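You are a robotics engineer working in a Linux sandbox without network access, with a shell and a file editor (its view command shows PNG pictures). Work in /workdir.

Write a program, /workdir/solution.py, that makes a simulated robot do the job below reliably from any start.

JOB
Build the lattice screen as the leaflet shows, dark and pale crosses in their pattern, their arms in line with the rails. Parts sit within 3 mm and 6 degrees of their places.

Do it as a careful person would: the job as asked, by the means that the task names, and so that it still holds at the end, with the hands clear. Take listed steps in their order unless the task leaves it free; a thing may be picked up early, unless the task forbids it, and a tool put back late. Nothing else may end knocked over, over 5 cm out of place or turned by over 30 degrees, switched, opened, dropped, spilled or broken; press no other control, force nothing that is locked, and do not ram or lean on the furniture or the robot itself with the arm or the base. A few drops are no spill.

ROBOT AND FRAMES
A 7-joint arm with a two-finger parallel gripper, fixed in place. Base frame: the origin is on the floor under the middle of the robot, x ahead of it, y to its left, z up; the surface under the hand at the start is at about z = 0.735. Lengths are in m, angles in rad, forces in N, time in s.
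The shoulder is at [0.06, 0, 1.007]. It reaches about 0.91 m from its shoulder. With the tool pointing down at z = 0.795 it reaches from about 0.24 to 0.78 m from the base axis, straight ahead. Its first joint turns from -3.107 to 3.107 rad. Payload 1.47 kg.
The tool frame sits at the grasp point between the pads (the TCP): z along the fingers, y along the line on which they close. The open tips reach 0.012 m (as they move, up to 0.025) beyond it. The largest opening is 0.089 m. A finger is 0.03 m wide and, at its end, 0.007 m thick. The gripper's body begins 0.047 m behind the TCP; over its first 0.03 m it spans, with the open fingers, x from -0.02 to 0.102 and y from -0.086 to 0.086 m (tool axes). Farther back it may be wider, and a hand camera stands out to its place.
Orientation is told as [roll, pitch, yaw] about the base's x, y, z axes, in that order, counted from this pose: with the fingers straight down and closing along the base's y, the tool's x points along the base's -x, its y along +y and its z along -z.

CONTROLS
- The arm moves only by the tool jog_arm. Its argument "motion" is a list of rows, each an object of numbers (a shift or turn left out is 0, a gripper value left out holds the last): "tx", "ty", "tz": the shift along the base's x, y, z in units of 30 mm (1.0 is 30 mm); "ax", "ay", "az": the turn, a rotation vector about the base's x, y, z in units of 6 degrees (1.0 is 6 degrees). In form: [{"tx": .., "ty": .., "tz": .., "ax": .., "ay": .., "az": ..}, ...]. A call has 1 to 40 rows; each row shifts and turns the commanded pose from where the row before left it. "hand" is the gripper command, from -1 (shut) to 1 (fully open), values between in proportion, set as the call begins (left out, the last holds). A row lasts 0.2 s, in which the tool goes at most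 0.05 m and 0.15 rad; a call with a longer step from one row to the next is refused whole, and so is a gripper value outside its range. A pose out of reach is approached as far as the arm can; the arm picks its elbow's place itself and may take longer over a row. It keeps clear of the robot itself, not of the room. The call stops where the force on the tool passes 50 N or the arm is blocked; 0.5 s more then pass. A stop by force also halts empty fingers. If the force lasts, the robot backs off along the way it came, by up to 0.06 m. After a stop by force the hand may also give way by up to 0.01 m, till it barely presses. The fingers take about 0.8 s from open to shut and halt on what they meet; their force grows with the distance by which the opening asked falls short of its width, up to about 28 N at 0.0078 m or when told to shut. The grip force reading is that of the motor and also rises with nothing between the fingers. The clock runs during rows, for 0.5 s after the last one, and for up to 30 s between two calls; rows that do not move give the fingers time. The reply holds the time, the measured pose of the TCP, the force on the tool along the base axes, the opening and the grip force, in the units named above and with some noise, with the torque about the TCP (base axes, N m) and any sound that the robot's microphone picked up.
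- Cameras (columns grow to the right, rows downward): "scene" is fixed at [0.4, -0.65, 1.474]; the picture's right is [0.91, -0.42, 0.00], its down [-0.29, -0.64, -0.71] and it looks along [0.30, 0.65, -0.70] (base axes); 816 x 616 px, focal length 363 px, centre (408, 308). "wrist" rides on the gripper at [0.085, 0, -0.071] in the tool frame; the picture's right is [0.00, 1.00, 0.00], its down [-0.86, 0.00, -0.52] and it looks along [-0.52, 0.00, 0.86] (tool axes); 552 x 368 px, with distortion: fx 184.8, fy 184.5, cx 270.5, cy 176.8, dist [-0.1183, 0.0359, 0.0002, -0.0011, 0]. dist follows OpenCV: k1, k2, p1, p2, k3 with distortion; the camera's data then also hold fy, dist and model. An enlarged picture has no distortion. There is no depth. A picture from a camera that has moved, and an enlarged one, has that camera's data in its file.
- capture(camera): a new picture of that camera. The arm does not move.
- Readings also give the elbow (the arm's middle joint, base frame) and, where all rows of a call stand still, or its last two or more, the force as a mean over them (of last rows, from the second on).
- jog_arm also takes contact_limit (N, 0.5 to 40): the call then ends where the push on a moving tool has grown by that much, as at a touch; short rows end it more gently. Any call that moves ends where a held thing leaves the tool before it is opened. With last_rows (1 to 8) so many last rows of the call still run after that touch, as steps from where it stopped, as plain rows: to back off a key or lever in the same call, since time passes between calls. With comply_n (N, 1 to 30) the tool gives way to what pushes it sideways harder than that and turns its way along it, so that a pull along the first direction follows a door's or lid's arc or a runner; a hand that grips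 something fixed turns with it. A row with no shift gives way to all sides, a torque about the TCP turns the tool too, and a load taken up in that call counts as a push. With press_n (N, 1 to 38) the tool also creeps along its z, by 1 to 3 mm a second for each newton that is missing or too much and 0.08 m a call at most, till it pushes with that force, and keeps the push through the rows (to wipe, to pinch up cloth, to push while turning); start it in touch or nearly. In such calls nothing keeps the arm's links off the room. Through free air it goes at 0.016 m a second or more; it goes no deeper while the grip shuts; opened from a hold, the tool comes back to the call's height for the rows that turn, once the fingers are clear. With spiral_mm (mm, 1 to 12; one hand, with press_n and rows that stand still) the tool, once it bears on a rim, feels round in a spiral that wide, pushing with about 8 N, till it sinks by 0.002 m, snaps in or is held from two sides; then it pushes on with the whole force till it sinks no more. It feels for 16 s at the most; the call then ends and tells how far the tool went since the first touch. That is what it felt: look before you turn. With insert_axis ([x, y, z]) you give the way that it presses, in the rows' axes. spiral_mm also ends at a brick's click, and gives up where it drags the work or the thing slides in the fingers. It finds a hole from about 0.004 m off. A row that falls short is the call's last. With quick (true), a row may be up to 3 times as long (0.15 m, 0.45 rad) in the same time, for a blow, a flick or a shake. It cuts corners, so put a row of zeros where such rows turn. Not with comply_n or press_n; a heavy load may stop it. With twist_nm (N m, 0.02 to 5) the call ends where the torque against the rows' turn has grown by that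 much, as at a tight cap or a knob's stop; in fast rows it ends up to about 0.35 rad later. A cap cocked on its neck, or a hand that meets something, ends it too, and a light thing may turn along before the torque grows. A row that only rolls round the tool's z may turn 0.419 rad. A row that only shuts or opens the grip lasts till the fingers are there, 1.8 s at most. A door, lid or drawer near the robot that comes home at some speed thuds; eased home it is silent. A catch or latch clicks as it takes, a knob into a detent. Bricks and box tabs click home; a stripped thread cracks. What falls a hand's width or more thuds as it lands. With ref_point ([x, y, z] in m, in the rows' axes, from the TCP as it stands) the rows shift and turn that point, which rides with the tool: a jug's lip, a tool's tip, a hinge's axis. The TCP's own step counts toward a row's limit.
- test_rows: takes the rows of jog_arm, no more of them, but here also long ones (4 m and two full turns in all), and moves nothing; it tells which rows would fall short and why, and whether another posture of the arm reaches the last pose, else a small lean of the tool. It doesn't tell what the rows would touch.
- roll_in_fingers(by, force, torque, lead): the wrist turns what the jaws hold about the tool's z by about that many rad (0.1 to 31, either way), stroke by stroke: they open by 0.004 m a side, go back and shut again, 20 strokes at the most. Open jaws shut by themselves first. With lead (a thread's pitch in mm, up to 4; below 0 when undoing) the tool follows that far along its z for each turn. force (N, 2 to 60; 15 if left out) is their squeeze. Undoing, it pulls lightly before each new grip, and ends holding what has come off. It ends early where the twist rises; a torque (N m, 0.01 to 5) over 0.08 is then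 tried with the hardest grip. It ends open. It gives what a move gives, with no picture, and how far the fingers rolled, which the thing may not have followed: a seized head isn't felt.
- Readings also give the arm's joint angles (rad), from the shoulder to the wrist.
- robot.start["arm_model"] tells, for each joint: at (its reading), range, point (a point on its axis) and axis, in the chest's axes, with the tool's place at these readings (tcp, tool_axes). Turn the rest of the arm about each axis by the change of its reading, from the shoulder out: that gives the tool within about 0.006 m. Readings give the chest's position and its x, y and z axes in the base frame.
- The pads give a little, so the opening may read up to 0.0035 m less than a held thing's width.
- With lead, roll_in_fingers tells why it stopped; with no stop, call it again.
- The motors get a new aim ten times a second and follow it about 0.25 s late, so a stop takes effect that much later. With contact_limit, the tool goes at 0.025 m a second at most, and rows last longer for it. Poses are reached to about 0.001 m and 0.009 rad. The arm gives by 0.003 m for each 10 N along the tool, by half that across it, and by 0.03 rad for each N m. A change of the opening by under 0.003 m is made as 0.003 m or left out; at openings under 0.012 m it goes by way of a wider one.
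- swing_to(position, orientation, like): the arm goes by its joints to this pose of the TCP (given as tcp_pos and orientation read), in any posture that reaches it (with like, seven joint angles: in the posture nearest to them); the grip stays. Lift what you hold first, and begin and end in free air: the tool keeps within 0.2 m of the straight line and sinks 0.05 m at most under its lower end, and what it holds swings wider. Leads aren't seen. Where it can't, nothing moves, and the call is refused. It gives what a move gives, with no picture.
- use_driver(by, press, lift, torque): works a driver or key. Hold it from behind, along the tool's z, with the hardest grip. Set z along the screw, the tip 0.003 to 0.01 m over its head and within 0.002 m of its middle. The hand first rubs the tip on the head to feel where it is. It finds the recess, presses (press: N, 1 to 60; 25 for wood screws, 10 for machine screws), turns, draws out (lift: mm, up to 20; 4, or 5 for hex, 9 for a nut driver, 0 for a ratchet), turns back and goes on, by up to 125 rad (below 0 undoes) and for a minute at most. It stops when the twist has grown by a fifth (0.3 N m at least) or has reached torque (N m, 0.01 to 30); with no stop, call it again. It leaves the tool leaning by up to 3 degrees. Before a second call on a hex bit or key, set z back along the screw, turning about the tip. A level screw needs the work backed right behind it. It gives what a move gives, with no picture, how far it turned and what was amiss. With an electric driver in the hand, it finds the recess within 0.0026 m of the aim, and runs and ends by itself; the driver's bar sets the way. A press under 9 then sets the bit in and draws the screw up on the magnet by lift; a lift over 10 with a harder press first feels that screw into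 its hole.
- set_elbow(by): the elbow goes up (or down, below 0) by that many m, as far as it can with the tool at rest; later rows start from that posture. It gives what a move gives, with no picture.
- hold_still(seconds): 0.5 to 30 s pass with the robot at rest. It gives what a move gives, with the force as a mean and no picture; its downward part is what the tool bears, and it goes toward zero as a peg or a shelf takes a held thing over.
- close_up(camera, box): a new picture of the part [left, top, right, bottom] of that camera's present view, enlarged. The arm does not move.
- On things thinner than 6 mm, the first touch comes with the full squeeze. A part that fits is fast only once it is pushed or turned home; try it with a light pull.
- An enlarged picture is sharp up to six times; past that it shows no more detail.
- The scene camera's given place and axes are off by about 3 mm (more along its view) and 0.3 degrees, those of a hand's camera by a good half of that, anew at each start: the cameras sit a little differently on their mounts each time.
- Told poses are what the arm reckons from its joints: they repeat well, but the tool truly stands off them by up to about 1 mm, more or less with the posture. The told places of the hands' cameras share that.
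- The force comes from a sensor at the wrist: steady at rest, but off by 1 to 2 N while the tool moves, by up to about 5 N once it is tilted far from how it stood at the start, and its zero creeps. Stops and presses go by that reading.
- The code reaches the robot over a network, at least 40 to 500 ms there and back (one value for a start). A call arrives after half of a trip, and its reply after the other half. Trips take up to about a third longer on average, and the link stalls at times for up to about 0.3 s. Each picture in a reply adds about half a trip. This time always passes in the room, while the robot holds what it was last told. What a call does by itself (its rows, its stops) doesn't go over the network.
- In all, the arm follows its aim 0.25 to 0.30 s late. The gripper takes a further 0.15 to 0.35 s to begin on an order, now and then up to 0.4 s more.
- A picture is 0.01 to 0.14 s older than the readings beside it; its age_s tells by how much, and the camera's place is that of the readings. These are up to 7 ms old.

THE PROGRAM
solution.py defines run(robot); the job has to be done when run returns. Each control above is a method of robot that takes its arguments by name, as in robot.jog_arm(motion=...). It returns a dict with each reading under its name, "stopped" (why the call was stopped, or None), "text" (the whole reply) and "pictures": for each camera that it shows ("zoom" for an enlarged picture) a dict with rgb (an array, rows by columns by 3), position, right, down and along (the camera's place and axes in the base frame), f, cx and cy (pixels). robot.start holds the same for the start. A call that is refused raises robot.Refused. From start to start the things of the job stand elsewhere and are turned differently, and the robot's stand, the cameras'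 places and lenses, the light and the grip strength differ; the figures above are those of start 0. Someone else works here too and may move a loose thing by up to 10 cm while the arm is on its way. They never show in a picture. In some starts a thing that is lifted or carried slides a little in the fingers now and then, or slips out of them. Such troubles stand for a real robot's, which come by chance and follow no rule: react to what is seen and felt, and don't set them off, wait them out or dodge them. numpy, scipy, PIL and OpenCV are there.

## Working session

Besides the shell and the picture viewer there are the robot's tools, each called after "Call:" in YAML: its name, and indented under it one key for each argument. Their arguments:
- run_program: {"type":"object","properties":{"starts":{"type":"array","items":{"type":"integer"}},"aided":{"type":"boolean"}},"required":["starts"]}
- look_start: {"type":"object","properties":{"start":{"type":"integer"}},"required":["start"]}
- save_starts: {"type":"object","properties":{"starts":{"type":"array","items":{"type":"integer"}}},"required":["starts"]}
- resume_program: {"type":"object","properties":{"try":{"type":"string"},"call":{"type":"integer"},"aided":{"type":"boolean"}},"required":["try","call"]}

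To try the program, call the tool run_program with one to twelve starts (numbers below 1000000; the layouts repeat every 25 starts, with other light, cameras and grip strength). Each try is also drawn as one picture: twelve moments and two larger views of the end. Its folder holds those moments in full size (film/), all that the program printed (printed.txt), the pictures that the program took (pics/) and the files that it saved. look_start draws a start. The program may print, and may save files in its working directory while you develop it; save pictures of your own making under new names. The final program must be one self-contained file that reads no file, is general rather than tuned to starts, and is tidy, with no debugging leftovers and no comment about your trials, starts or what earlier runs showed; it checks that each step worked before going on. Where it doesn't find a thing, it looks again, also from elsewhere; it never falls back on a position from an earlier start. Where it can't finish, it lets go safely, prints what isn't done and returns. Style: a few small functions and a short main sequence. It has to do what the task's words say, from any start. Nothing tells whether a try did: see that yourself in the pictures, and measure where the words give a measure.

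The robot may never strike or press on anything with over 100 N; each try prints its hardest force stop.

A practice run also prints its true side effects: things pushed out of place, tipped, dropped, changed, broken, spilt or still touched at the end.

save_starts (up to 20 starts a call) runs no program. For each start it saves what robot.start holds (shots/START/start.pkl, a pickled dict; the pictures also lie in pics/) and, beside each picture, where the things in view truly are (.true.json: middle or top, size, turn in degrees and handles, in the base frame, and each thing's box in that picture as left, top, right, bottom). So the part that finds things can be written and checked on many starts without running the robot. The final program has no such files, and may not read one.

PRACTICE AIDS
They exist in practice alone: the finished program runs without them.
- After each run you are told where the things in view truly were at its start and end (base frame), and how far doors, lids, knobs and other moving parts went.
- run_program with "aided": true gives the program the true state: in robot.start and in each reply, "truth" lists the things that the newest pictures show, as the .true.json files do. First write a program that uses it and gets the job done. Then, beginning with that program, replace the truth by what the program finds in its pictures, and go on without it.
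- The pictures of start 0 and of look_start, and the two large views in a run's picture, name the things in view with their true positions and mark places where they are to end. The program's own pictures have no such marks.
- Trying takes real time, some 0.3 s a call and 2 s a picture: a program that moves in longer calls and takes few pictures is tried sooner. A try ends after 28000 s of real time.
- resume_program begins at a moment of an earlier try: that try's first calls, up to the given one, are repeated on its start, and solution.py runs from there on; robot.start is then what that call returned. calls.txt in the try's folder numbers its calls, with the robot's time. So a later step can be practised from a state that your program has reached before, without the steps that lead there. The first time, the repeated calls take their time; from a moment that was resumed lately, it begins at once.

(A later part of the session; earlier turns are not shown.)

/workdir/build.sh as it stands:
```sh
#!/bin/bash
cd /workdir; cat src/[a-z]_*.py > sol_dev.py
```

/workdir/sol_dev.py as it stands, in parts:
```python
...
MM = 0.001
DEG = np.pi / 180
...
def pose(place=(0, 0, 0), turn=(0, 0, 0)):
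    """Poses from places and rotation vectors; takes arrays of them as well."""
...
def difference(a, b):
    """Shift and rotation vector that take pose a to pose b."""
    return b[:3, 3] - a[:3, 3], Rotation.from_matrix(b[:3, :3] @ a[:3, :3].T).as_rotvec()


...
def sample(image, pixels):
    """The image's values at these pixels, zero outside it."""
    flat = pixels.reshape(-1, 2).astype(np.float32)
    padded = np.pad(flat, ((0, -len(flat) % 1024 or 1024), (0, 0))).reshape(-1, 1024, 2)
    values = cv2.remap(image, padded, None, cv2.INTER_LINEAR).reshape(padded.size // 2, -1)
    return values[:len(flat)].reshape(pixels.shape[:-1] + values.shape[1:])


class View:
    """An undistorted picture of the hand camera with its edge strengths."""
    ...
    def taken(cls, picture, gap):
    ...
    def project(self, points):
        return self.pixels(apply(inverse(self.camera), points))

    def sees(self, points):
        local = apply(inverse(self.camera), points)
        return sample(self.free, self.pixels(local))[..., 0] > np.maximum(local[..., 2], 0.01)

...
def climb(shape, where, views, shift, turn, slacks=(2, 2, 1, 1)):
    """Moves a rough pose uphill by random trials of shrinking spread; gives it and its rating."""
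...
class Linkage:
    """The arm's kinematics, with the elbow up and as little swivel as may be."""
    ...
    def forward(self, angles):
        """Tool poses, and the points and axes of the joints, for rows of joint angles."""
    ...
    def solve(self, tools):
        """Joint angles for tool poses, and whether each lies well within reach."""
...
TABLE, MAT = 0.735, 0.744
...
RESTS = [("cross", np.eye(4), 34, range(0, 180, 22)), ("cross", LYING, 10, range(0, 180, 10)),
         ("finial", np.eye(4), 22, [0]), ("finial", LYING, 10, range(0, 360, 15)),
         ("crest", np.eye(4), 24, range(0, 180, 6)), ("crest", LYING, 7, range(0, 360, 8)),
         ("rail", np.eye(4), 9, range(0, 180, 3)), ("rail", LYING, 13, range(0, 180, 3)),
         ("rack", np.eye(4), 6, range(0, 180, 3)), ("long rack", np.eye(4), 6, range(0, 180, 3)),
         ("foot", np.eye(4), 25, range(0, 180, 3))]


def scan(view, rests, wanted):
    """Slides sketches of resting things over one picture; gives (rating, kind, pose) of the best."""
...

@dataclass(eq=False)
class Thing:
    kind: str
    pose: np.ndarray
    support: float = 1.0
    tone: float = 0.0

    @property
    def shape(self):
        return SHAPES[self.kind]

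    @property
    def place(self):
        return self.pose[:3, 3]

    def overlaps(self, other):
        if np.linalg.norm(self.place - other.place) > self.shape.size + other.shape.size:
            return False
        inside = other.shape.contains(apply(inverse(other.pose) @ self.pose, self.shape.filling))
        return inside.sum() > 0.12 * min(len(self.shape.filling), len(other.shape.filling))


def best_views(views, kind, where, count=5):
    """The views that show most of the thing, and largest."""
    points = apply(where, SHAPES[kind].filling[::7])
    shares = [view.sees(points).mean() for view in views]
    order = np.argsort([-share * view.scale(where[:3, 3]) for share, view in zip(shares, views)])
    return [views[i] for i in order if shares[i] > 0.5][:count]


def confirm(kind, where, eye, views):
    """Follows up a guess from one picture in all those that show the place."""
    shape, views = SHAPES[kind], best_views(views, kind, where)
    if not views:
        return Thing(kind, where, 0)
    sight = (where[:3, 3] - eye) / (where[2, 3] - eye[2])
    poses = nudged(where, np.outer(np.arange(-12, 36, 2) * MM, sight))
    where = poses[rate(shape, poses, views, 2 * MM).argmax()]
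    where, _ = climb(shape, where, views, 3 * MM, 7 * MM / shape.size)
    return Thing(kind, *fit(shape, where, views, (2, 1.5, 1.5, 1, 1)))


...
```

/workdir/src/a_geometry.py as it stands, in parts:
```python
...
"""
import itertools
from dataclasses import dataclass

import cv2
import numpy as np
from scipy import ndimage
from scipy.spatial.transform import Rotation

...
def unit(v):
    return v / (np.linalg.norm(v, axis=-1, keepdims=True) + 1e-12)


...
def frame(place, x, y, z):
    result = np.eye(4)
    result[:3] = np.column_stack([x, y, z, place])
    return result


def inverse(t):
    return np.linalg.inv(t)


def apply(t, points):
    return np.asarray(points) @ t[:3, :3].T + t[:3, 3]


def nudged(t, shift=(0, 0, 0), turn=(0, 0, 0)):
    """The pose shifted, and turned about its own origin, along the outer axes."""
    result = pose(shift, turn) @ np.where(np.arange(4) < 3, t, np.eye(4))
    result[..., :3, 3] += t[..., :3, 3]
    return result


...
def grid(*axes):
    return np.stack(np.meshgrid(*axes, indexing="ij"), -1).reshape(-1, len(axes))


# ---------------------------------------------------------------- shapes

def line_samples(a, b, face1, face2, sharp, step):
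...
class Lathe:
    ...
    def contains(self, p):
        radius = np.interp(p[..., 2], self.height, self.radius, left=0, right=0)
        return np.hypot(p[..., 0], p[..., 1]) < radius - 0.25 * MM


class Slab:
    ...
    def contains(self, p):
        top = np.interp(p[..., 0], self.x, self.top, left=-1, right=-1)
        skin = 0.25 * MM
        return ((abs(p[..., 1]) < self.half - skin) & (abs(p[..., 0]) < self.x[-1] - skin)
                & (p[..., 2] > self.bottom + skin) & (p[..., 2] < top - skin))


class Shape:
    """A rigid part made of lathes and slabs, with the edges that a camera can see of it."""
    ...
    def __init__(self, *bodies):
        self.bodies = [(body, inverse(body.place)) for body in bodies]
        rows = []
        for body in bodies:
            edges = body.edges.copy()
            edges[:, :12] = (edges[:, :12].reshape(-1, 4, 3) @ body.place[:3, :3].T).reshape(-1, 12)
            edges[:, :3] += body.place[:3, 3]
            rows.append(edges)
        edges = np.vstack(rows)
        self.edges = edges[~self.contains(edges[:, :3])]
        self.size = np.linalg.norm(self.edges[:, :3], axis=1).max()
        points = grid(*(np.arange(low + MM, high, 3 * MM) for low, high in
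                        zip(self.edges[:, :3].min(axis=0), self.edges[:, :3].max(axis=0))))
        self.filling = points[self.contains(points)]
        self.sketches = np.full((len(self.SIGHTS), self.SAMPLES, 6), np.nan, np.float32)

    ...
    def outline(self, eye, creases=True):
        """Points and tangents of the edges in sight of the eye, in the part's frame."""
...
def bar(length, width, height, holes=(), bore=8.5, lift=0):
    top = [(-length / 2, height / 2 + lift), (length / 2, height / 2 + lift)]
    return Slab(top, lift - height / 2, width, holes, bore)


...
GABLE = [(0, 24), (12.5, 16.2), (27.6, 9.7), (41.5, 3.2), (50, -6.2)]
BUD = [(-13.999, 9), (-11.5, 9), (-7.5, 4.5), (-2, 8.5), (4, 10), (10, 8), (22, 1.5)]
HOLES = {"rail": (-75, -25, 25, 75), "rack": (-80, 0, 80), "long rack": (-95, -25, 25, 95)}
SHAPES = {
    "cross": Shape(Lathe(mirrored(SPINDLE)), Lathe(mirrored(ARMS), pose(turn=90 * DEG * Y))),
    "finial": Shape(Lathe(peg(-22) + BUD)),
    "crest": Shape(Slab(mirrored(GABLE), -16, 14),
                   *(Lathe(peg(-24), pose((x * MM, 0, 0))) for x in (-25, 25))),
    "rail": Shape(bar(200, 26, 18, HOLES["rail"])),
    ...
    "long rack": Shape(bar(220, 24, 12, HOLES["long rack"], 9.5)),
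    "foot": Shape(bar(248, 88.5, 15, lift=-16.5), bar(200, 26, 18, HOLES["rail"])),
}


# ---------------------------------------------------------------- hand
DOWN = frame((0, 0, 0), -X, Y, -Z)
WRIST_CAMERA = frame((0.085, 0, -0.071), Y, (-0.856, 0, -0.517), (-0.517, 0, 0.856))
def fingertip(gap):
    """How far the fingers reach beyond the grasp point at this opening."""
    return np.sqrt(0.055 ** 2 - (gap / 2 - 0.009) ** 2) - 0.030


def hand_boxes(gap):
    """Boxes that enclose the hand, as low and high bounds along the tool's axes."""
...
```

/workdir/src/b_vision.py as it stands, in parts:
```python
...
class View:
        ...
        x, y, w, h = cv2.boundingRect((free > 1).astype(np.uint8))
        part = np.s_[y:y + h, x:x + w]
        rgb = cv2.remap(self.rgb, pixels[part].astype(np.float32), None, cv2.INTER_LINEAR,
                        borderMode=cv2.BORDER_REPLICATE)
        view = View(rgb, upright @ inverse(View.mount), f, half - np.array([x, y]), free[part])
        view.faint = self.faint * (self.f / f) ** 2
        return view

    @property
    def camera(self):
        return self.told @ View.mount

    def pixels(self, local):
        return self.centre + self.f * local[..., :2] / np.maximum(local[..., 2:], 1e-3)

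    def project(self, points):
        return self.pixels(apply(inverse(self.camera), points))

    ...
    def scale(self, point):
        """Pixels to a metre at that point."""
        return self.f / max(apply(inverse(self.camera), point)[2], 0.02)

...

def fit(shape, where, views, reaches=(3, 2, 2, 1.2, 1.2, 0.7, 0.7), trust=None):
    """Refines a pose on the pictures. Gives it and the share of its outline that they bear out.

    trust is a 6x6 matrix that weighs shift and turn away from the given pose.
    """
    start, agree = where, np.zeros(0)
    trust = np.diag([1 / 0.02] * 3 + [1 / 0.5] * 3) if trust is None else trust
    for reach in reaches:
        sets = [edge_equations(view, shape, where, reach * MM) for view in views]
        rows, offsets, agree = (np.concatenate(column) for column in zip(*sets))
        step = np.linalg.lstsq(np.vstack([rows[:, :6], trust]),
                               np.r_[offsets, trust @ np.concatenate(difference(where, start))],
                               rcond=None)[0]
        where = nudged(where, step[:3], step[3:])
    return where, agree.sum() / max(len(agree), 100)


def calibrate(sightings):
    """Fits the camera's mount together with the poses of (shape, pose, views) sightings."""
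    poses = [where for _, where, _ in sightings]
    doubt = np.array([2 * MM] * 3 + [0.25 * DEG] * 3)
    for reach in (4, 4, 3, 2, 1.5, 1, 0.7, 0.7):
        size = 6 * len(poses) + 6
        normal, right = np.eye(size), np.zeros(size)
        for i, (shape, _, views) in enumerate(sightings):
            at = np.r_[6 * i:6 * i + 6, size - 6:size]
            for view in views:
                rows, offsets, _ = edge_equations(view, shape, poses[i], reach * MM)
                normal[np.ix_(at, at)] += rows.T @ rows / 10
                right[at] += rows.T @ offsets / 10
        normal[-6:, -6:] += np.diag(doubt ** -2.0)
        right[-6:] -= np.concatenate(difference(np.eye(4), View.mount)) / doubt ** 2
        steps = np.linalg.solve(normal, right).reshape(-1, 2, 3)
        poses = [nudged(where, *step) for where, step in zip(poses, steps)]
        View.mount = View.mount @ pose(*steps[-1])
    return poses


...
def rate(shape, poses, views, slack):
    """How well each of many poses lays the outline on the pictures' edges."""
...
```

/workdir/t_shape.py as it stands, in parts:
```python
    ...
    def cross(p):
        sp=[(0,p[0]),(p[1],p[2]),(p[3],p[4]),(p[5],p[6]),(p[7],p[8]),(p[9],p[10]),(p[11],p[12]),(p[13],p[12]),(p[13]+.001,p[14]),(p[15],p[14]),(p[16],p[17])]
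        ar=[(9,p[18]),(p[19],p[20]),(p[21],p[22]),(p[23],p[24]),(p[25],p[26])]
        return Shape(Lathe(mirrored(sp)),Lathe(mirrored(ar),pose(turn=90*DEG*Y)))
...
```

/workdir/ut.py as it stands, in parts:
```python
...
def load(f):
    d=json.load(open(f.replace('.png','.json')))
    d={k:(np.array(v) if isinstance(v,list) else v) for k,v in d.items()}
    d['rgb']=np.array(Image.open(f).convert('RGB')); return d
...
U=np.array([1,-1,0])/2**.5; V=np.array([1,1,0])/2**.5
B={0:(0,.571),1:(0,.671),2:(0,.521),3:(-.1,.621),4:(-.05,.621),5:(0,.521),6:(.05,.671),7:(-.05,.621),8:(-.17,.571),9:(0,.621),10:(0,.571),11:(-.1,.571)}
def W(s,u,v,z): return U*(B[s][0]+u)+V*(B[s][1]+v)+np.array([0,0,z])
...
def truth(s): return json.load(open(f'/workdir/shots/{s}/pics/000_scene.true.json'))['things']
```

```bash
cd /workdir; sed -i 's/8:(-.17,.571)/8:(-.15,.571)/' ut.py; python3 - <<'E'
s=open('src/a_geometry.py').read()
s=s.replace("BUD = [(-13.999, 9), (-11.5, 9), (-7.5, 4.5), (-2, 8.5), (4, 10), (10, 8), (22, 1.5)]","BUD = [(-13.999, 9), (-11.3, 9), (-7.5, 4.5), (-1.2, 9.3), (5.6, 10), (15.4, 4.7), (22, 1.5)]")
open('src/a_geometry.py','w').write(s)
E
./build.sh; export OMP_NUM_THREADS=1; python3 t_find.py 8, | cut -c1-200; tail -16 a.txt | cut -c1-200; python3 - <<'E'
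import pickle,numpy as np,ut,glob
from sol_dev import *
for s in range(12):
    tr=ut.truth(s); o=[]; az=[]
    for T in tr:
        p=np.array(T['centre'])-[0.06,0,0]; r=np.hypot(*p[:2]); a=np.degrees(np.arctan2(p[1],p[0])); az.append(a)
        if r>0.715 or r<0.3: o.append(f"{T['name'].split()[-1]} r{r:.3f} rel{(T['yaw']-a+90)%180-90:.0f} t{T['tilt']}")
    st=pickle.load(open(f'shots/{s}/start.pkl','rb'))
    print(s,round(min(az)),round(max(az)),st['pictures']['scene']['position'].round(2),np.round(st['tcp_pos'],2),o)
for s in (0,1,2,3,4,5,7,8,9,10,11):
    th,View.mount=pickle.load(open(f'found{s}.pkl','rb')); tr=ut.truth(s)
    V=[View.taken(ut.load(f),0.0887) for f in sorted(glob.glob(f'runs/005_start{s}/pics/*_zoom.png'))[:29]]
    res={'d':[],'p':[]}
    for T in tr:
        if 'cross' in T['name']:
            k,p,_=min(th,key=lambda t:np.linalg.norm(t[1][:3,3]-T['centre'])); vs=best_views(V,'cross',p)
            pts=apply(p,SHAPES['cross'].filling); pts=pts[np.linalg.norm(pts-p[:3,3],axis=1)<0.007]
            c=np.median([np.median(sample(v.rgb,v.project(pts)),axis=0) for v in vs],axis=0)
            res[T['name'][0]].append((c[1],c[1]/c[0]))
    print(s,{k:(np.min(v,0).round(2).tolist(),np.max(v,0).round(2).tolist()) for k,v in res.items()})
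E
```

```text
start 8 24 s
  cross 0.34(6) 0.33(9) 0.32(4) 0.31(6) 0.28(8) 0.28(7) 0.28(6) 0.26(8) 0.25(9) 0.24(5) 0.14[-0.02,0.17,0.782,2] 0.11[0.14,-0.09,0.771,4] 0.11[0.10,-0.14,0.805,3] 0.11[-0.46,-0.11,0.765,18] 0.10[0.16,
  finial 0.39[-0.13,0.10,0.772,3] 0.35[0.42,0.14,0.752,92] 0.20[0.34,-0.20,0.763,45] 0.19[0.29,-0.12,0.752,3]
  crest 0.74(7) 0.44[-0.23,-0.07,0.787,15] 0.34[0.26,-0.11,0.776,2]
  rail 0.80(6) 0.67(6) 0.47(6)
  rack 0.71 0.71 0.69 0.67 0.56
  long rack 0.79
  missed [('pale turned cross', [0.435, 0.219, 0.758], 75), ('dark turned cross', [0.076, 0.644, 0.778], 0)]
start 10 29 s
  cross 0.56(4) 0.54(5) 0.54(5) 0.51(4) 0.51(4) 0.50(4) 0.50(4) 0.49(4) 0.49(3) 0.48(4) 0.48(4) 0.40(4) 0.15[-0.03,0.17,0.780,1] 0.15[-0.16,-0.08,0.795,2] 0.14[0.26,-0.04,0.744,85]
  finial 0.63[0.20,0.05,0.769,0] 0.61[0.47,0.12,0.749,89] 0.26[0.31,-0.17,0.768,10] 0.20[0.23,-0.04,0.754,7]
  crest 0.77(4) 0.33[-0.27,-0.14,0.799,8] 0.32[-0.30,-0.09,0.773,11]
  rail 0.90(3) 0.90(5) 0.89(5) 0.35[-0.30,-0.08,0.740,11] 0.34[0.22,-0.09,0.775,3]
  rack 0.91 0.89 0.86 0.82 0.48
  long rack 0.69 0.46
  missed []
start 11 25 s
  cross 0.49(3) 0.46(3) 0.41(6) 0.41(7) 0.40(2) 0.40(3) 0.39(3) 0.37(3) 0.37(2) 0.37(2) 0.33(2) 0.32(3) 0.18[-0.15,0.17,0.778,4] 0.17[-0.03,0.18,0.778,6] 0.13[0.23,-0.14,0.792,7]
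  finial 0.52[-0.08,0.12,0.764,0] 0.49[0.38,0.17,0.765,2]
  crest 0.66(4) 0.33[-0.22,-0.09,0.803,7] 0.32[0.21,-0.09,0.804,6]
  rail 0.84(3) 0.82(3) 0.79(4) 0.35[0.22,-0.09,0.764,2]
  rack 0.83 0.80 0.79 0.78 0.43
  long rack 0.85
  missed []
0 4 93 [ 0.4  -0.65  1.47] [0.33 0.4  0.99] ['cross r0.737 rel-60 t0']
1 10 85 [0.05 0.65 1.31] [0.09 0.47 1.  ] ['rail r0.810 rel55 t0', 'crest r0.825 rel76 t0']
2 7 101 [0.05 0.65 1.31] [0.34 0.15 1.01] ['cross r0.721 rel64 t90']
3 22 96 [0.22 0.65 1.31] [0.06 0.52 1.  ] ['rail r0.770 rel39 t0', 'rail r0.770 rel58 t0', 'cross r0.724 rel83 t0', 'cross r0.764 rel-27 t0']
4 9 91 [0.05 0.65 1.47] [0.11 0.43 1.09] ['rail r0.829 rel10 t0']
5 -2 104 [0.05 0.65 1.47] [0.37 0.12 1.09] []
6 15 82 [0.05 0.65 1.31] [0.45 0.09 1.01] ['rail r0.817 rel51 t0', 'crest r0.764 rel17 t0']
7 14 91 [ 0.22 -0.5   1.31] [0.27 0.33 1.01] ['rail r0.786 rel52 t0', 'crest r0.769 rel-29 t0']
8 22 103 [ 0.4  -0.65  1.47] [0.2  0.48 1.06] ['rail r0.769 rel77 t6', 'cross r0.762 rel-64 t90', 'rail r0.786 rel53 t0']
9 12 83 [0.22 0.65 1.47] [0.35 0.09 1.1 ] ['rail r0.734 rel44 t5', 'rail r0.784 rel82 t0', 'rail r0.805 rel56 t8']
10 6 95 [0.05 0.5  1.47] [0.45 0.12 1.04] []
11 13 97 [0.4  0.65 1.31] [0.12 0.46 1.02] ['rail r0.728 rel55 t0']
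0 {'d': ([36.9900016784668, 0.5199999809265137], [50.9900016784668, 0.5899999737739563]), 'p': ([117.02999877929688, 0.6700000166893005], [165.52000427246094, 0.7599999904632568])}
1 {'d': ([32.40999984741211, 0.4699999988079071], [47.34000015258789, 0.5400000214576721]), 'p': ([130.6199951171875, 0.699999988079071], [164.69000244140625, 0.7400000095367432])}
2 {'d': ([41.810001373291016, 0.5099999904632568], [65.12999725341797, 0.5799999833106995]), 'p': ([136.2899932861328, 0.699999988079071], [175.85000610351562, 0.7599999904632568])}
3 {'d': ([28.06999969482422, 0.46000000834465027], [51.41999816894531, 0.5600000023841858]), 'p': ([122.6500015258789, 0.6800000071525574], [159.63999938964844, 0.7400000095367432])}
4 {'d': ([31.389999389648438, 0.5099999904632568], [42.54999923706055, 0.5600000023841858]), 'p': ([133.8699951171875, 0.7200000286102295], [159.67999267578125, 0.7599999904632568])}
5 {'d': ([36.91999816894531, 0.5299999713897705], [61.2400016784668, 0.6100000143051147]), 'p': ([117.76000213623047, 0.6899999976158142], [170.16000366210938, 0.75])}
7 {'d': ([29.670000076293945, 0.49000000953674316], [39.130001068115234, 0.5299999713897705]), 'p': ([114.87000274658203, 0.699999988079071], [163.1699981689453, 0.7599999904632568])}
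8 {'d': ([23.100000381469727, 0.49000000953674316], [46.560001373291016, 1.090000033378601]), 'p': ([133.92999267578125, 0.7400000095367432], [168.25, 0.7599999904632568])}
9 {'d': ([31.260000228881836, 0.49000000953674316], [47.41999816894531, 0.6000000238418579]), 'p': ([114.2699966430664, 0.699999988079071], [150.75, 0.7799999713897705])}
10 {'d': ([35.77000045776367, 0.5], [47.75, 0.5400000214576721]), 'p': ([137.00999450683594, 0.6800000071525574], [171.64999389648438, 0.7400000095367432])}
11 {'d': ([32.439998626708984, 0.5], [49.31999969482422, 0.5600000023841858]), 'p': ([144.99000549316406, 0.7400000095367432], [165.49000549316406, 0.7799999713897705])}
```

```bash
cd /workdir
cat > t8.py <<'E'
import pickle,numpy as np,ut,glob
import sol_dev as S
from sol_dev import *
s=8
th,m=pickle.load(open(f'found{s}.pkl','rb')); print((np.concatenate(difference(np.eye(4),m))*1000).round(1), th[0][1][:3,3]@np.array([ut.U,ut.V,Z]).T)
V=[View.taken(ut.load(f),0.0887) for f in sorted(glob.glob(f'runs/005_start{s}/pics/*_zoom.png'))[:29]]
for v in V[1::2]:
    o=[]
    for T in ut.truth(s):
        if 'cross' in T['name'] and T['tilt']==0 and v.sees(np.array([T['centre']]))[0]:
            P=pose(T['centre'],(0,0,T['yaw']*DEG)); Q,_=climb(SHAPES['cross'],P,[v],np.array([6,6,0])*MM,0.01); o.append(((Q-P)[:2,3]*1000).round().tolist())
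    print(v.told[:3,3].round(2),v.told[:3,2].round(2),o[:3])
E
python3 t8.py
```

```text
[-0.9 -0.  -0.   0.3 -0.3  0.2] [-0.1543148   0.57208489  0.77149513]
[-0.1   0.73  1.07] [ 0.36 -0.36 -0.86] [[3.0, -1.0]]
[-0.05  0.69  1.07] [ 0.37 -0.36 -0.86] [[2.0, -1.0], [2.0, -1.0], [1.0, -1.0]]
[0.05 0.59 1.07] [ 0.37 -0.37 -0.85] [[2.0, -0.0], [4.0, -3.0], [3.0, -1.0]]
[0.16 0.48 1.07] [ 0.37 -0.37 -0.85] [[3.0, -2.0], [2.0, -1.0], [3.0, -0.0]]
[0.27 0.37 1.07] [ 0.37 -0.36 -0.86] [[3.0, -2.0], [4.0, -2.0], [3.0, 1.0]]
[0.37 0.27 1.07] [ 0.37 -0.36 -0.86] [[5.0, -1.0], [3.0, -2.0]]
[0.46 0.18 1.07] [ 0.37 -0.36 -0.86] [[3.0, -0.0]]
[0.56 0.08 1.07] [-0.36  0.37 -0.85] [[-2.0, 3.0], [-5.0, 2.0]]
[0.45 0.19 1.07] [-0.37  0.36 -0.85] [[-3.0, 2.0], [-2.0, 2.0], [-3.0, 3.0]]
[0.34 0.29 1.07] [-0.37  0.36 -0.86] [[-3.0, 1.0], [-4.0, 2.0], [-4.0, 2.0]]
[0.24 0.4  1.07] [-0.37  0.37 -0.85] [[-3.0, 3.0], [-2.0, 1.0], [-3.0, 2.0]]
[0.13 0.51 1.07] [-0.36  0.37 -0.86] [[-4.0, 2.0], [-4.0, 3.0], [-3.0, 2.0]]
[0.02 0.61 1.07] [-0.36  0.37 -0.86] [[-3.0, 2.0], [-3.0, 1.0]]
[0.02 0.61 1.07] [-0.36  0.37 -0.86] []
```

```bash
cd /workdir; python3 - <<'E'
s=open('src/a_geometry.py').read()
s=s.replace("import itertools\nfrom dataclasses import dataclass\n","import copy\nimport functools\nimport itertools\nfrom dataclasses import dataclass\n").replace("from scipy import ndimage\n","")
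s=s.replace('''        points = grid(*(np.arange(low + MM, high, 3 * MM) for low, high in
                        zip(self.edges[:, :3].min(axis=0), self.edges[:, :3].max(axis=0))))
        self.filling = points[self.contains(points)]
''','''        self.low, self.high = self.edges[:, :3].min(axis=0), self.edges[:, :3].max(axis=0)
        points = lattice(self.low + 0.3 * MM, self.high - 0.3 * MM, 3 * MM)
        self.filling = points[self.contains(points)]
        cells = np.round(self.edges[:, :3] / (1.5 * MM))
        self.skin = self.edges[np.unique(cells, axis=0, return_index=True)[1], :3]
        self.points = np.vstack([self.filling, self.skin])
''')
s=s.replace('''# ---------------------------------------------------------------- shapes
''','''def lattice(low, high, step):
    """Points that fill a box from wall to wall, at most step apart."""
    return grid(*(np.linspace(a, b, int(np.ceil((b - a) / step)) + 1) for a, b in zip(low, high)))


def backed(tool, distance):
    return tool @ pose(-distance * Z)


def slant(where):
    """The angle of a pose's z axis from the vertical, up or down."""
    return np.arccos(np.minimum(abs(where[..., 2, 2]), 1))


# ---------------------------------------------------------------- shapes
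''').replace("reshape(-1, len(axes))\n\n\ndef lattice","reshape(-1, len(axes))\n\n\ndef lattice")
s=s.replace('''lift=-16.5), bar(200, 26, 18, HOLES["rail"])),
''','''lift=-16.5), bar(200, 26, 18, HOLES["rail"])),
    "mat": Shape(bar(770, 545, 2, lift=-1)),
    "leaflet": Shape(bar(424, 300, 4)),
''')
s+='''

@functools.cache
def hand_points(gap):
    """Points on the walls of the hand's boxes, closer together on the fingers."""
    walls = []
    for box in hand_boxes(gap):
        points = lattice(*box.T, 6 * MM if box[2, 1] > -30 * MM else 11 * MM)
        walls.append(points[np.isclose(points[..., None], box).any(axis=(1, 2))])
    return np.vstack(walls)
'''
open('src/a_geometry.py','w').write(s)

s=open('src/b_vision.py').read()
s=s.replace('''    @property
    def camera(self):''','''    def behind(self, things):
        """The same view, in which these things block the sight as well."""
        view = copy.copy(self)
        view.spreads = {}
        for thing in things:
            local = apply(inverse(self.camera) @ thing.pose, thing.shape.points)
            pixels = np.round(self.pixels(local)).astype(int)
            shown = ((pixels >= 0) & (pixels < self.free.shape[::-1])).all(axis=1) & (local[:, 2] > 0.02)
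            if shown.any():
                depth = np.full_like(self.free, 9)
                np.minimum.at(depth, tuple(pixels[shown].T[::-1]), local[shown, 2].astype(np.float32) + 3 * MM)
                width = 2 * round(1.6 * MM * self.f / np.median(local[shown, 2])) + 1
                view.free = np.minimum(view.free, cv2.erode(depth, np.ones((width, width))))
        return view

    @property
    def camera(self):''')
s=s.replace('''def fit(shape, where, views, reaches=(3, 2, 2, 1.2, 1.2, 0.7, 0.7), trust=None):
    """Refines a pose on the pictures. Gives it and the share of its outline that they bear out.

    trust is a 6x6 matrix that weighs shift and turn away from the given pose.
    """
    start, agree = where, np.zeros(0)
    trust = np.diag([1 / 0.02] * 3 + [1 / 0.5] * 3) if trust is None else trust
''','''def fit(shape, where, views, shift=20, turn=30, axes=np.eye(4), reaches=(2.5, 2, 1.5, 1, 0.7, 0.7)):
    """Refines a pose on the pictures. Gives it and the share of its outline that they bear out.

    shift (mm) and turn (degrees) tell how far off the given pose may be, along each of the axes.
    """
    start, agree = where, np.zeros(0)
    doubt = np.r_[np.ones(3) * shift * MM, np.ones(3) * turn * DEG]
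    trust = np.kron(np.eye(2), axes[:3, :3].T) / doubt[:, None]
''')
s=s.replace("for reach in (4, 4, 3, 2, 1.5, 1, 0.7, 0.7):","for reach in (7, 6, 5, 4, 3, 2, 1.5, 1, 0.7, 0.7):")
open('src/b_vision.py','w').write(s)

s=open('src/c_arm.py').read()
s+='''

class Mishap(Exception):
    """Something is not as it was thought to be; the robot has to look again."""


class Arm:
    """Moves the robot and takes pictures with its hand camera."""

    def __init__(self, robot):
        self.robot, self.linkage = robot, Linkage(robot.start)
        self.read(robot.start)
        self.aim = self.tool

    def read(self, reply):
        self.reply, self.gap = reply, reply["finger_gap"]
        turn = Rotation.from_euler("xyz", reply["orientation"]).as_rotvec()
        self.tool = pose(reply["tcp_pos"], turn) @ DOWN
        note("   ", reply["clock"], reply["tcp_pos"], reply["orientation"], "F", reply["force"], "gap", self.gap, "j", reply["joint angles"][2], reply["joint angles"][6], reply["stopped"] and reply["text"])

    def follow(self, poses, **options):
        """Goes through the poses, one to a row; tells whether nothing stopped the arm."""
        calls = -(-len(poses) // 40)
        for chunk in np.array_split(np.array(poses), calls):
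            steps = [difference(a, b) for a, b in zip([self.aim, *chunk], chunk)]
            rows = [dict(zip(("tx", "ty", "tz", "ax", "ay", "az"),
                             np.r_[shift / 0.03, turn / (6 * DEG)].tolist())) for shift, turn in steps]
            self.read(self.robot.jog_arm(motion=rows, **options))
            if self.reply["stopped"]:
                self.aim = self.tool
                return False
            self.aim = chunk[-1]
        return True

    def glide(self, target, pace=20 * MM, rest=1, **options):
        """Goes straight to the target by pace metres a row; tells whether nothing stopped it."""
        shift, turn = difference(self.aim, target)
        count = int(max(np.linalg.norm(shift) / pace, np.linalg.norm(turn) / 0.1)) + 1
        shares = np.minimum(np.arange(1, count + rest + 1) / count, 1)[:, None]
        return self.follow(nudged(self.aim, shares * shift, shares * turn), **options)

    def reached(self, target):
        shift, turn = difference(self.tool, target)
        return np.linalg.norm(shift) < 2 * MM and np.linalg.norm(turn) < 1.2 * DEG

    def move(self, target, **options):
        """Goes straight to the target through free air, and makes sure that it is there."""
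        for _ in range(3):
            if not self.glide(target, **options):
                break
            if self.reached(target):
                return
            self.aim = self.tool
            self.raise_elbow()
        raise Mishap(f"the arm did not reach its aim: {self.reply['stopped']}")

    def raise_elbow(self):
        """Undoes the swivel that the elbow takes on in long moves."""
        angles = self.linkage.solve(self.tool[None])[0]
        elbow = self.linkage.forward(angles)[1][0, 3]
        if np.linalg.norm(elbow - self.reply["elbow"]) > 0.05:
            note("elbow off", elbow - self.reply["elbow"], angles)
            self.read(self.robot.set_elbow(by=0.2))
            note("elbow now", elbow - self.reply["elbow"])

    def grip(self, gap):
        hand = float(np.clip(gap / 0.0444 - 1, -1, 1))
        self.follow([self.aim], hand=hand)

    def picture(self, box):
        return View.taken(self.robot.close_up(camera="wrist", box=box)["pictures"]["zoom"], self.gap)

    def picture_of(self, points):
        """An enlarged picture that shows as many of the points as it can."""
        local = apply(inverse(self.tool @ WRIST_CAMERA), points)
        flat = local[:, :2] / np.maximum(local[:, 2:], 0.02)
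        flat /= np.maximum(1, np.linalg.norm(flat, axis=1, keepdims=True) / 1.5)
        square = (flat ** 2).sum(axis=1, keepdims=True)
        pixels = (270.5, 176.8) + 184.7 * flat * (1 - 0.118 * square + 0.036 * square ** 2)
        size = np.array([552, 368])
        half = size / 2 * np.clip(((np.ptp(pixels, axis=0) + 12) / size).max(), 0.17, 0.85)
        middle = np.clip((pixels.min(axis=0) + pixels.max(axis=0)) / 2, half + 1, size - half - 1)
        return self.picture(np.r_[middle - half, middle + half].tolist())
'''
open('src/c_arm.py','w').write(s)

s=open('src/d_find.py').read()
a=s.index("@dataclass")
s=s[:a]+'''@dataclass(eq=False)
class Thing:
    kind: str
    pose: np.ndarray
    support: float = 1.0
    dark: bool = False

    @property
    def shape(self):
        return SHAPES[self.kind]

    @property
    def place(self):
        return self.pose[:3, 3]

    @property
    def points(self):
        return apply(self.pose, self.shape.points)

    @property
    def sureness(self):
        """Above 1 where the pictures bear the thing out."""
        return self.support / SURE[self.kind]

    def overlaps(self, other):
        if np.linalg.norm(self.place - other.place) > self.shape.size + other.shape.size:
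            return False
        inside = other.shape.contains(apply(inverse(other.pose) @ self.pose, self.shape.filling))
        return inside.sum() > 0.12 * min(len(self.shape.filling), len(other.shape.filling))

    def tone(self, views):
        """How bright the thing's middle looks."""
        points = apply(self.pose, lattice(-4 * MM * np.ones(3), 4 * MM * np.ones(3), 2 * MM))
        return np.median([np.median(sample(view.rgb, view.project(points))[:, 1])
                          for view in best_views(views, self.kind, self.pose)])


def best_views(views, kind, where, count=5):
    """The views that show most of the thing, and largest."""
    points = apply(where, SHAPES[kind].skin[::5])
    shares = [view.sees(points).mean() for view in views]
    order = np.argsort([-share ** 2 * view.scale(where[:3, 3]) for share, view in zip(shares, views)])
    return [views[i] for i in order if shares[i] > 0.5][:count]


def confirm(kind, where, eye, views):
    """Follows up a guess from one picture in all those that show the place."""
    shape, views = SHAPES[kind], best_views(views, kind, where)
    if not views:
        return Thing(kind, where, 0)
    sight = (where[:3, 3] - eye) / (where[2, 3] - eye[2])
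    poses = nudged(where, np.outer(np.arange(-12, 40, 2) * MM, sight))
    where = poses[rate(shape, poses, views, 2 * MM).argmax()]
    where, _ = climb(shape, where, views, 3 * MM, 7 * MM / shape.size)
    slides = (0, -50, 50) if kind in ("rail", "foot") else (0,)
    return max((Thing(kind, *fit(shape, where @ pose(slide * MM * X), views)) for slide in slides),
               key=lambda thing: thing.support)


def search(views, rests, wanted):
    """The things that these pictures show at wanted places, surest first, some of them twice."""
    guesses = sorted((guess for view in views for guess in scan(view, rests, wanted)), key=lambda g: -g[0])
    tried, found = {kind: [] for kind in SHAPES}, []
    for _, kind, where, eye in guesses:
        known = any(np.linalg.norm(other[:2, 3] - where[:2, 3]) < 12 * MM
                    and (abs((other[:3, :3] * where[:3, :3]).sum(axis=0))[[0, 2]] > 0.9).all()
                    for other in tried[kind])
        if not known and len(tried[kind]) < GUESSES[kind]:
            tried[kind].append(where)
            found.append(confirm(kind, where, eye, views))
    return sorted((thing for thing in found if thing.sureness > 1), key=lambda thing: -thing.sureness)
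'''
s=s.replace('''         ("rack", np.eye(4), 6, range(0, 180, 3)), ("long rack", np.eye(4), 6, range(0, 180, 3)),
         ("foot", np.eye(4), 25, range(0, 180, 3))]
''','''         ("foot", np.eye(4), 25, range(0, 180, 3))]
GUESSES = {"cross": 60, "finial": 30, "crest": 25, "rail": 30, "foot": 8}
SURE = {"cross": 0.26, "finial": 0.34, "crest": 0.5, "rail": 0.58, "foot": 0.4, "rack": 0.5, "long rack": 0.5}
''')
open('src/d_find.py','w').write(s)
E
cat > src/e_plan.py <<'E'


# ---------------------------------------------------------------- planning

class Relief:
    """The height of all that stands on the table, swollen by a range of safety margins."""

    CELL, CORNER, CELLS = 2 * MM, -0.5, 800
    MARGINS = np.array([0, 2, 4, 8, 14, 22]) * MM
    LINK = 70 * MM

    def __init__(self, things, table):
        height = np.full((self.CELLS, self.CELLS), table, np.float32)
        for thing in things:
            points = thing.points
            np.maximum.at(height, self.cells(points), points[:, 2].astype(np.float32))
        layers = []
        for wider, margin in zip(np.diff(np.r_[self.MARGINS, self.LINK]), np.r_[self.MARGINS[1:], self.LINK]):
            width = 2 * round(wider / self.CELL) + 1
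            height = cv2.dilate(height, cv2.getStructuringElement(cv2.MORPH_ELLIPSE, (width, width)))
            layers.append(height + np.float32(0.75 * margin))
        self.layers, self.for_links = np.dstack(layers[:-1]), layers[-1]

    def cells(self, points):
        cells = np.clip((points[..., :2] - self.CORNER) / self.CELL, 0, self.CELLS - 1).astype(int)
        return cells[..., 0], cells[..., 1]

    def margin(self, points):
        """For each set of points, the widest of the margins that it keeps."""
        kept = (points[..., 2:] > self.layers[self.cells(points)]).all(axis=-2)
        return self.MARGINS[kept.sum(axis=-1)]

    def margin_at(self, poses, points):
        return self.margin(points @ poses[..., :3, :3].swapaxes(-1, -2) + poses[..., None, :3, 3])

    def admits(self, linkage, tools):
        """Joint angles for the tool poses, and whether the arm gets there with its links clear."""
        angles, reached = linkage.solve(tools)
        joints = linkage.forward(angles)[1]
        ends = np.stack([joints[:, 6], backed(tools, 0.26)[:, :3, 3], joints[:, 5], joints[:, 3]], axis=1)
        points = np.linspace(ends[:, :-1], ends[:, 1:], 12)
        clear = (points[..., 2] > self.for_links[self.cells(points)]).all(axis=(0, 2))
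        return angles, reached & clear & (abs(angles[:, 6]) < 2.75)


@dataclass
class Grasp:
    """A way to hold a part: the tool's pose in the part's frame, and the openings for it."""
    tool: np.ndarray
    width: float
    opening: float
    cost: float
    firm: bool


def grasp(kind, touch, width, turn, pitch, roll, depth, aside):
    """The fingers close on the point touch, depth from their tips and aside of their middle."""
    tool = (pose(np.array(touch) * MM, turn * DEG * Z) @ pose(turn=pitch * DEG * Y) @ pose(turn=roll * DEG * X)
            @ DOWN @ pose((aside * MM, 0, depth * MM - fingertip(width * MM))))
    x, y, z = apply(inverse(tool), SHAPES[kind].skin).T / MM
    tip = fingertip(width * MM) / MM
    between, passed = y[(abs(x) < 15.5) & (z < tip + 0.5)], y[(abs(x) < 17) & (z < tip + 2)]
    if ((z < -43) & (x > -65)).any() or (not roll and np.ptp(between) > width + 0.3):
        return None
    middle = (between.min() + between.max()) / 2 if roll else 0
    opening = 2 * np.ceil(abs(passed - middle).max() + 6)
    firm = not (roll or aside or touch[0] or width == 16) and abs(pitch) <= 30 and depth >= 6
    cost = (abs(pitch) + 3 * abs(roll) + abs(touch[0]) / 3 + abs(aside) - 2 * depth + opening / 2) / 30
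    return Grasp(tool @ pose(middle * MM * Y), width * MM, opening * MM, cost + (not firm), firm)


@functools.cache
def grasps(kind):
    """All the ways to hold a part of this kind."""
    sides, around, straight = (0, 180), range(0, 360, 15), [0]
    pitches, steep = range(-45, 46, 15), range(-75, 76, 15)
    corners = [(9, 0), (6, 9), (6, -9), (4, 10), (4, -10)]
    options = {
        "cross": [([(0, 0, 0)], [20.3], sides, pitches, straight, [(9, 0)]),
                  ([(0, 0, 24.5)], [16], around, steep, straight, corners)],
        "finial": [([(0, 0, 5.6)], [20], around, steep, straight, corners)],
        "rail": [([(x, 0, 0) for x in (0, -40, 40, -75, 75)], [26], sides, pitches, (0, -8, 8, -15, 15),
                  [(6, 0), (3, 0), (0, 0), (0, 8), (0, -8), (-2, 8), (-2, -8)])],
        "crest": [([(0, 0, 0), (-22, 0, -2), (22, 0, -2)], [14], sides, pitches, range(-30, 31, 10),
                   [(12, 0), (7, 0)])],
    }[kind]
    found = (grasp(kind, *choice[:-1], *choice[-1]) for option in options for choice in itertools.product(*option))
    return [one for one in found if one]


def alike(kind, where):
    """The poses in which the part looks the same, as far as its grasps don't cover them."""
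    return [where, where @ pose(turn=np.pi * X)] if kind in ("cross", "rail") else [where]


def strain(tools, angles):
    """How awkward these tool poses are."""
    return slant(tools) + 2 * np.maximum(abs(angles[:, 6]) - 2, 0) + np.maximum(0.9 - angles[:, 3], 0)


def crowding(margin):
    return np.interp(margin / MM, (2, 4, 8, 14), (1.2, 0.6, 0.2, 0))


def workable(linkage, relief, tools, back):
    """The strain of each tool pose; infinite if the arm can't take it or back off from it."""
    upright = np.flatnonzero(tools[:, 2, 2] < -0.45)
    costs = np.full(len(tools), np.inf)
    if len(upright):
        angles, admitted = relief.admits(linkage, tools[upright])
        admitted &= relief.admits(linkage, backed(tools[upright], back))[1]
        costs[upright[admitted]] = strain(tools[upright], angles)[admitted]
    return costs


def leeway(relief, tool, opening):
    """The margin that the open hand keeps on its way to and from this pose."""
    way = np.array([backed(tool, back * MM) for back in (0, 6, 12, 20, 30, 42)])
    return relief.margin_at(way, hand_points(opening)).min()


def pickups(linkage, relief, thing, firm):
    """The ways to take the thing from where it is, as (cost, pose of the thing, grasp), best first."""
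    options = [(where, one) for where in alike(thing.kind, thing.pose) for one in grasps(thing.kind)
               if one.firm or not firm]
    tools = np.array([where @ one.tool for where, one in options])
    possible = np.flatnonzero((relief.margin_at(tools, hand_points(0.03)[::12]) > 0) | firm)
    costs = workable(linkage, relief, tools[possible], APPROACH) + [options[i][1].cost for i in possible]
    found = []
    for i, cost in sorted(zip(possible, costs), key=lambda pair: pair[1]):
        if cost == np.inf or (len(found) > 12 and cost > found[12][0]):
            break
        margin = leeway(relief, tools[i], options[i][1].opening)
        if margin > 0:
            found = sorted(found + [(cost + crowding(margin), *options[i])], key=lambda way: way[0])
    return found


def delivery(linkage, relief, goals, tool_in_part, opening):
    """The best of the (cost, pose) goals for a part that is held like this, or None."""
    tools = np.array([where for _, where in goals]) @ tool_in_part
    costs = workable(linkage, relief, tools, RETREAT) + [cost for cost, _ in goals]
    best = None
    for i in np.argsort(costs):
        if costs[i] == np.inf or (best and costs[i] > best[0]):
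            break
        margin, above = leeway(relief, tools[i], opening), nudged(tools[i], HOVER * Z)
        if margin > 0 and relief.admits(linkage, above[None])[1][0]:
            best = min(best or (np.inf,), (costs[i] + crowding(margin), goals[i][1]), key=lambda goal: goal[0])
    return best


def sweep(linkage, ends, corners, pace, turning):
    """Tool poses through the corners (x, y, z, share of the turn) between two sets of joint angles."""
    swing = abs(ends[1] - ends[0]) @ (0.5, 0.3, 0.3, 0.3, 0.5, 0.5, 1)
    steps = []
    for a, b in zip(corners, corners[1:]):
        count = int(np.ceil(max(np.linalg.norm(b[:3] - a[:3]) / pace, (b[3] - a[3]) * swing / turning)))
        steps += [*np.linspace(a, b, count + 1)[1:], b]
    steps = np.array(steps)
    tools = linkage.forward(ends[0] + steps[:, 3:] * (ends[1] - ends[0]))[0]
    tools[:, :3, 3] = steps[:, :3]
    return tools


def ways_between(start, goal, detours):
    """Lists of corners from one place to another, shortest and lowest first."""
    ways = []
    for rise, lift, drop, detour in itertools.product((0, 15, 30, 50, 80, 120, 170, 230, 300), (1, 0), (1, 0),
                                                      [None, *detours]):
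        height = min(start[2], goal[2]) + rise * MM
        first, last = (np.r_[p[:2], max(p[2], height * up)] for p, up in ((start, lift), (goal, drop)))
        middle = [first, last] if detour is None else [first, np.r_[detour[:2], height], last]
        done = np.cumsum([0] + [np.linalg.norm(b - a) + 1e-6 for a, b in zip(middle, middle[1:])])
        corners = np.c_[[start, *middle, goal], np.r_[0, done / done[-1], 1]]
        corners = corners[np.r_[True, np.abs(np.diff(corners, axis=0)).max(axis=1) > 1e-7]]
        length = np.linalg.norm(np.diff(corners[:, :3], axis=0), axis=1).sum()
        ways.append((round(length + 0.5 * corners[:, 2].max() + 0.01 * len(corners), 6), corners))
    return [corners for _, corners in sorted(dict(ways).items(), key=lambda way: way[0])]


def route(linkage, relief, start, goal, body, detours):
    """Rows of tool poses that take the body's points clear of everything to the goal, or None."""
    ends = linkage.solve(np.array([start, goal]))[0]
    near = relief.margin_at(np.array([start, goal]), body)
    for wish, corners in itertools.product((22 * MM, 8 * MM), ways_between(start[:3, 3], goal[:3, 3], detours)):
        tools = sweep(linkage, ends, corners, 8 * MM, 0.06)
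        needs = [wish]
        for end, margin in zip((start, goal), near):
            aside = np.linalg.norm(tools[:, :2, 3] - end[:2, 3], axis=1)
            turned = np.linalg.norm(tools[:, :3, :3] - end[:3, :3], axis=(1, 2))
            needs.append(margin + 0.3 * aside + 0.02 * turned)
        need = functools.reduce(np.minimum, needs)
        need = Relief.MARGINS[np.searchsorted(Relief.MARGINS, need + 1e-6) - 1]
        if all((relief.margin_at(tools[::skip], body) >= need[::skip]).all() for skip in (8, 1)):
            angles, admitted = relief.admits(linkage, tools)
            away = np.linalg.norm(tools[:, :3, 3] - start[:3, 3], axis=1) > 0.03
            if admitted[away].all() and abs(np.diff(angles[:, 6])).max() < 1:
                return [*sweep(linkage, ends, corners, 30 * MM, 0.13)[:-1], goal]
    return None


APPROACH, RETREAT, HOVER = 55 * MM, 45 * MM, 16 * MM
E
cat > src/f_build.py <<'E'


# ---------------------------------------------------------------- the job

PATTERN = ("dark pale pale dark", "pale dark dark pale", "dark pale pale dark")
# The fixed furnishings of the work mat, as they stand round the screen's foot.
FURNISHINGS = [("mat", pose((0, 0.0625, -0.025))),
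               ("leaflet", pose((0, 0.14, -0.025), 60 * DEG * X) @ pose(0.15 * Y)),
               ("long rack", pose((0.255, 0.075, -0.019))),
               *(("rack", pose((x, y, -0.019))) for x in (-0.24, 0.24) for y in (-0.085, -0.15))]
SEAT = {"cross": 26 * MM, "finial": 14 * MM, "crest": 16 * MM, "rail": 61 * MM}


@dataclass(eq=False)
class Slot:
    """A place in the screen, along the rail of the slot below, and the part that is in it."""
    kind: str
    below: "Slot" = None
    along: float = 0.0
    dark: bool = False
    part: Thing = None

    def __str__(self):
        return f"{'dark ' * self.dark}{self.kind}"

    @property
    def pose(self):
        return self.below.part.pose @ pose((self.along, 0, 9 * MM + SEAT[self.kind]))

    def takes(self, thing):
        return (thing.kind, thing.dark) == (self.kind, self.dark)


def leaflet_steps(foot):
    rail, slots = Slot("foot", part=foot), []
    for tier in PATTERN:
        slots += [Slot("cross", rail, x * MM, tone == "dark") for x, tone in zip(HOLES["rail"], tier.split())]
        rail = Slot("rail", rail)
        slots.append(rail)
    return slots + [Slot("crest", rail), Slot("finial", rail, -75 * MM), Slot("finial", rail, 75 * MM)]


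def levelled(where, along):
    """The upright pose at this place whose x axis keeps its line and points the given way."""
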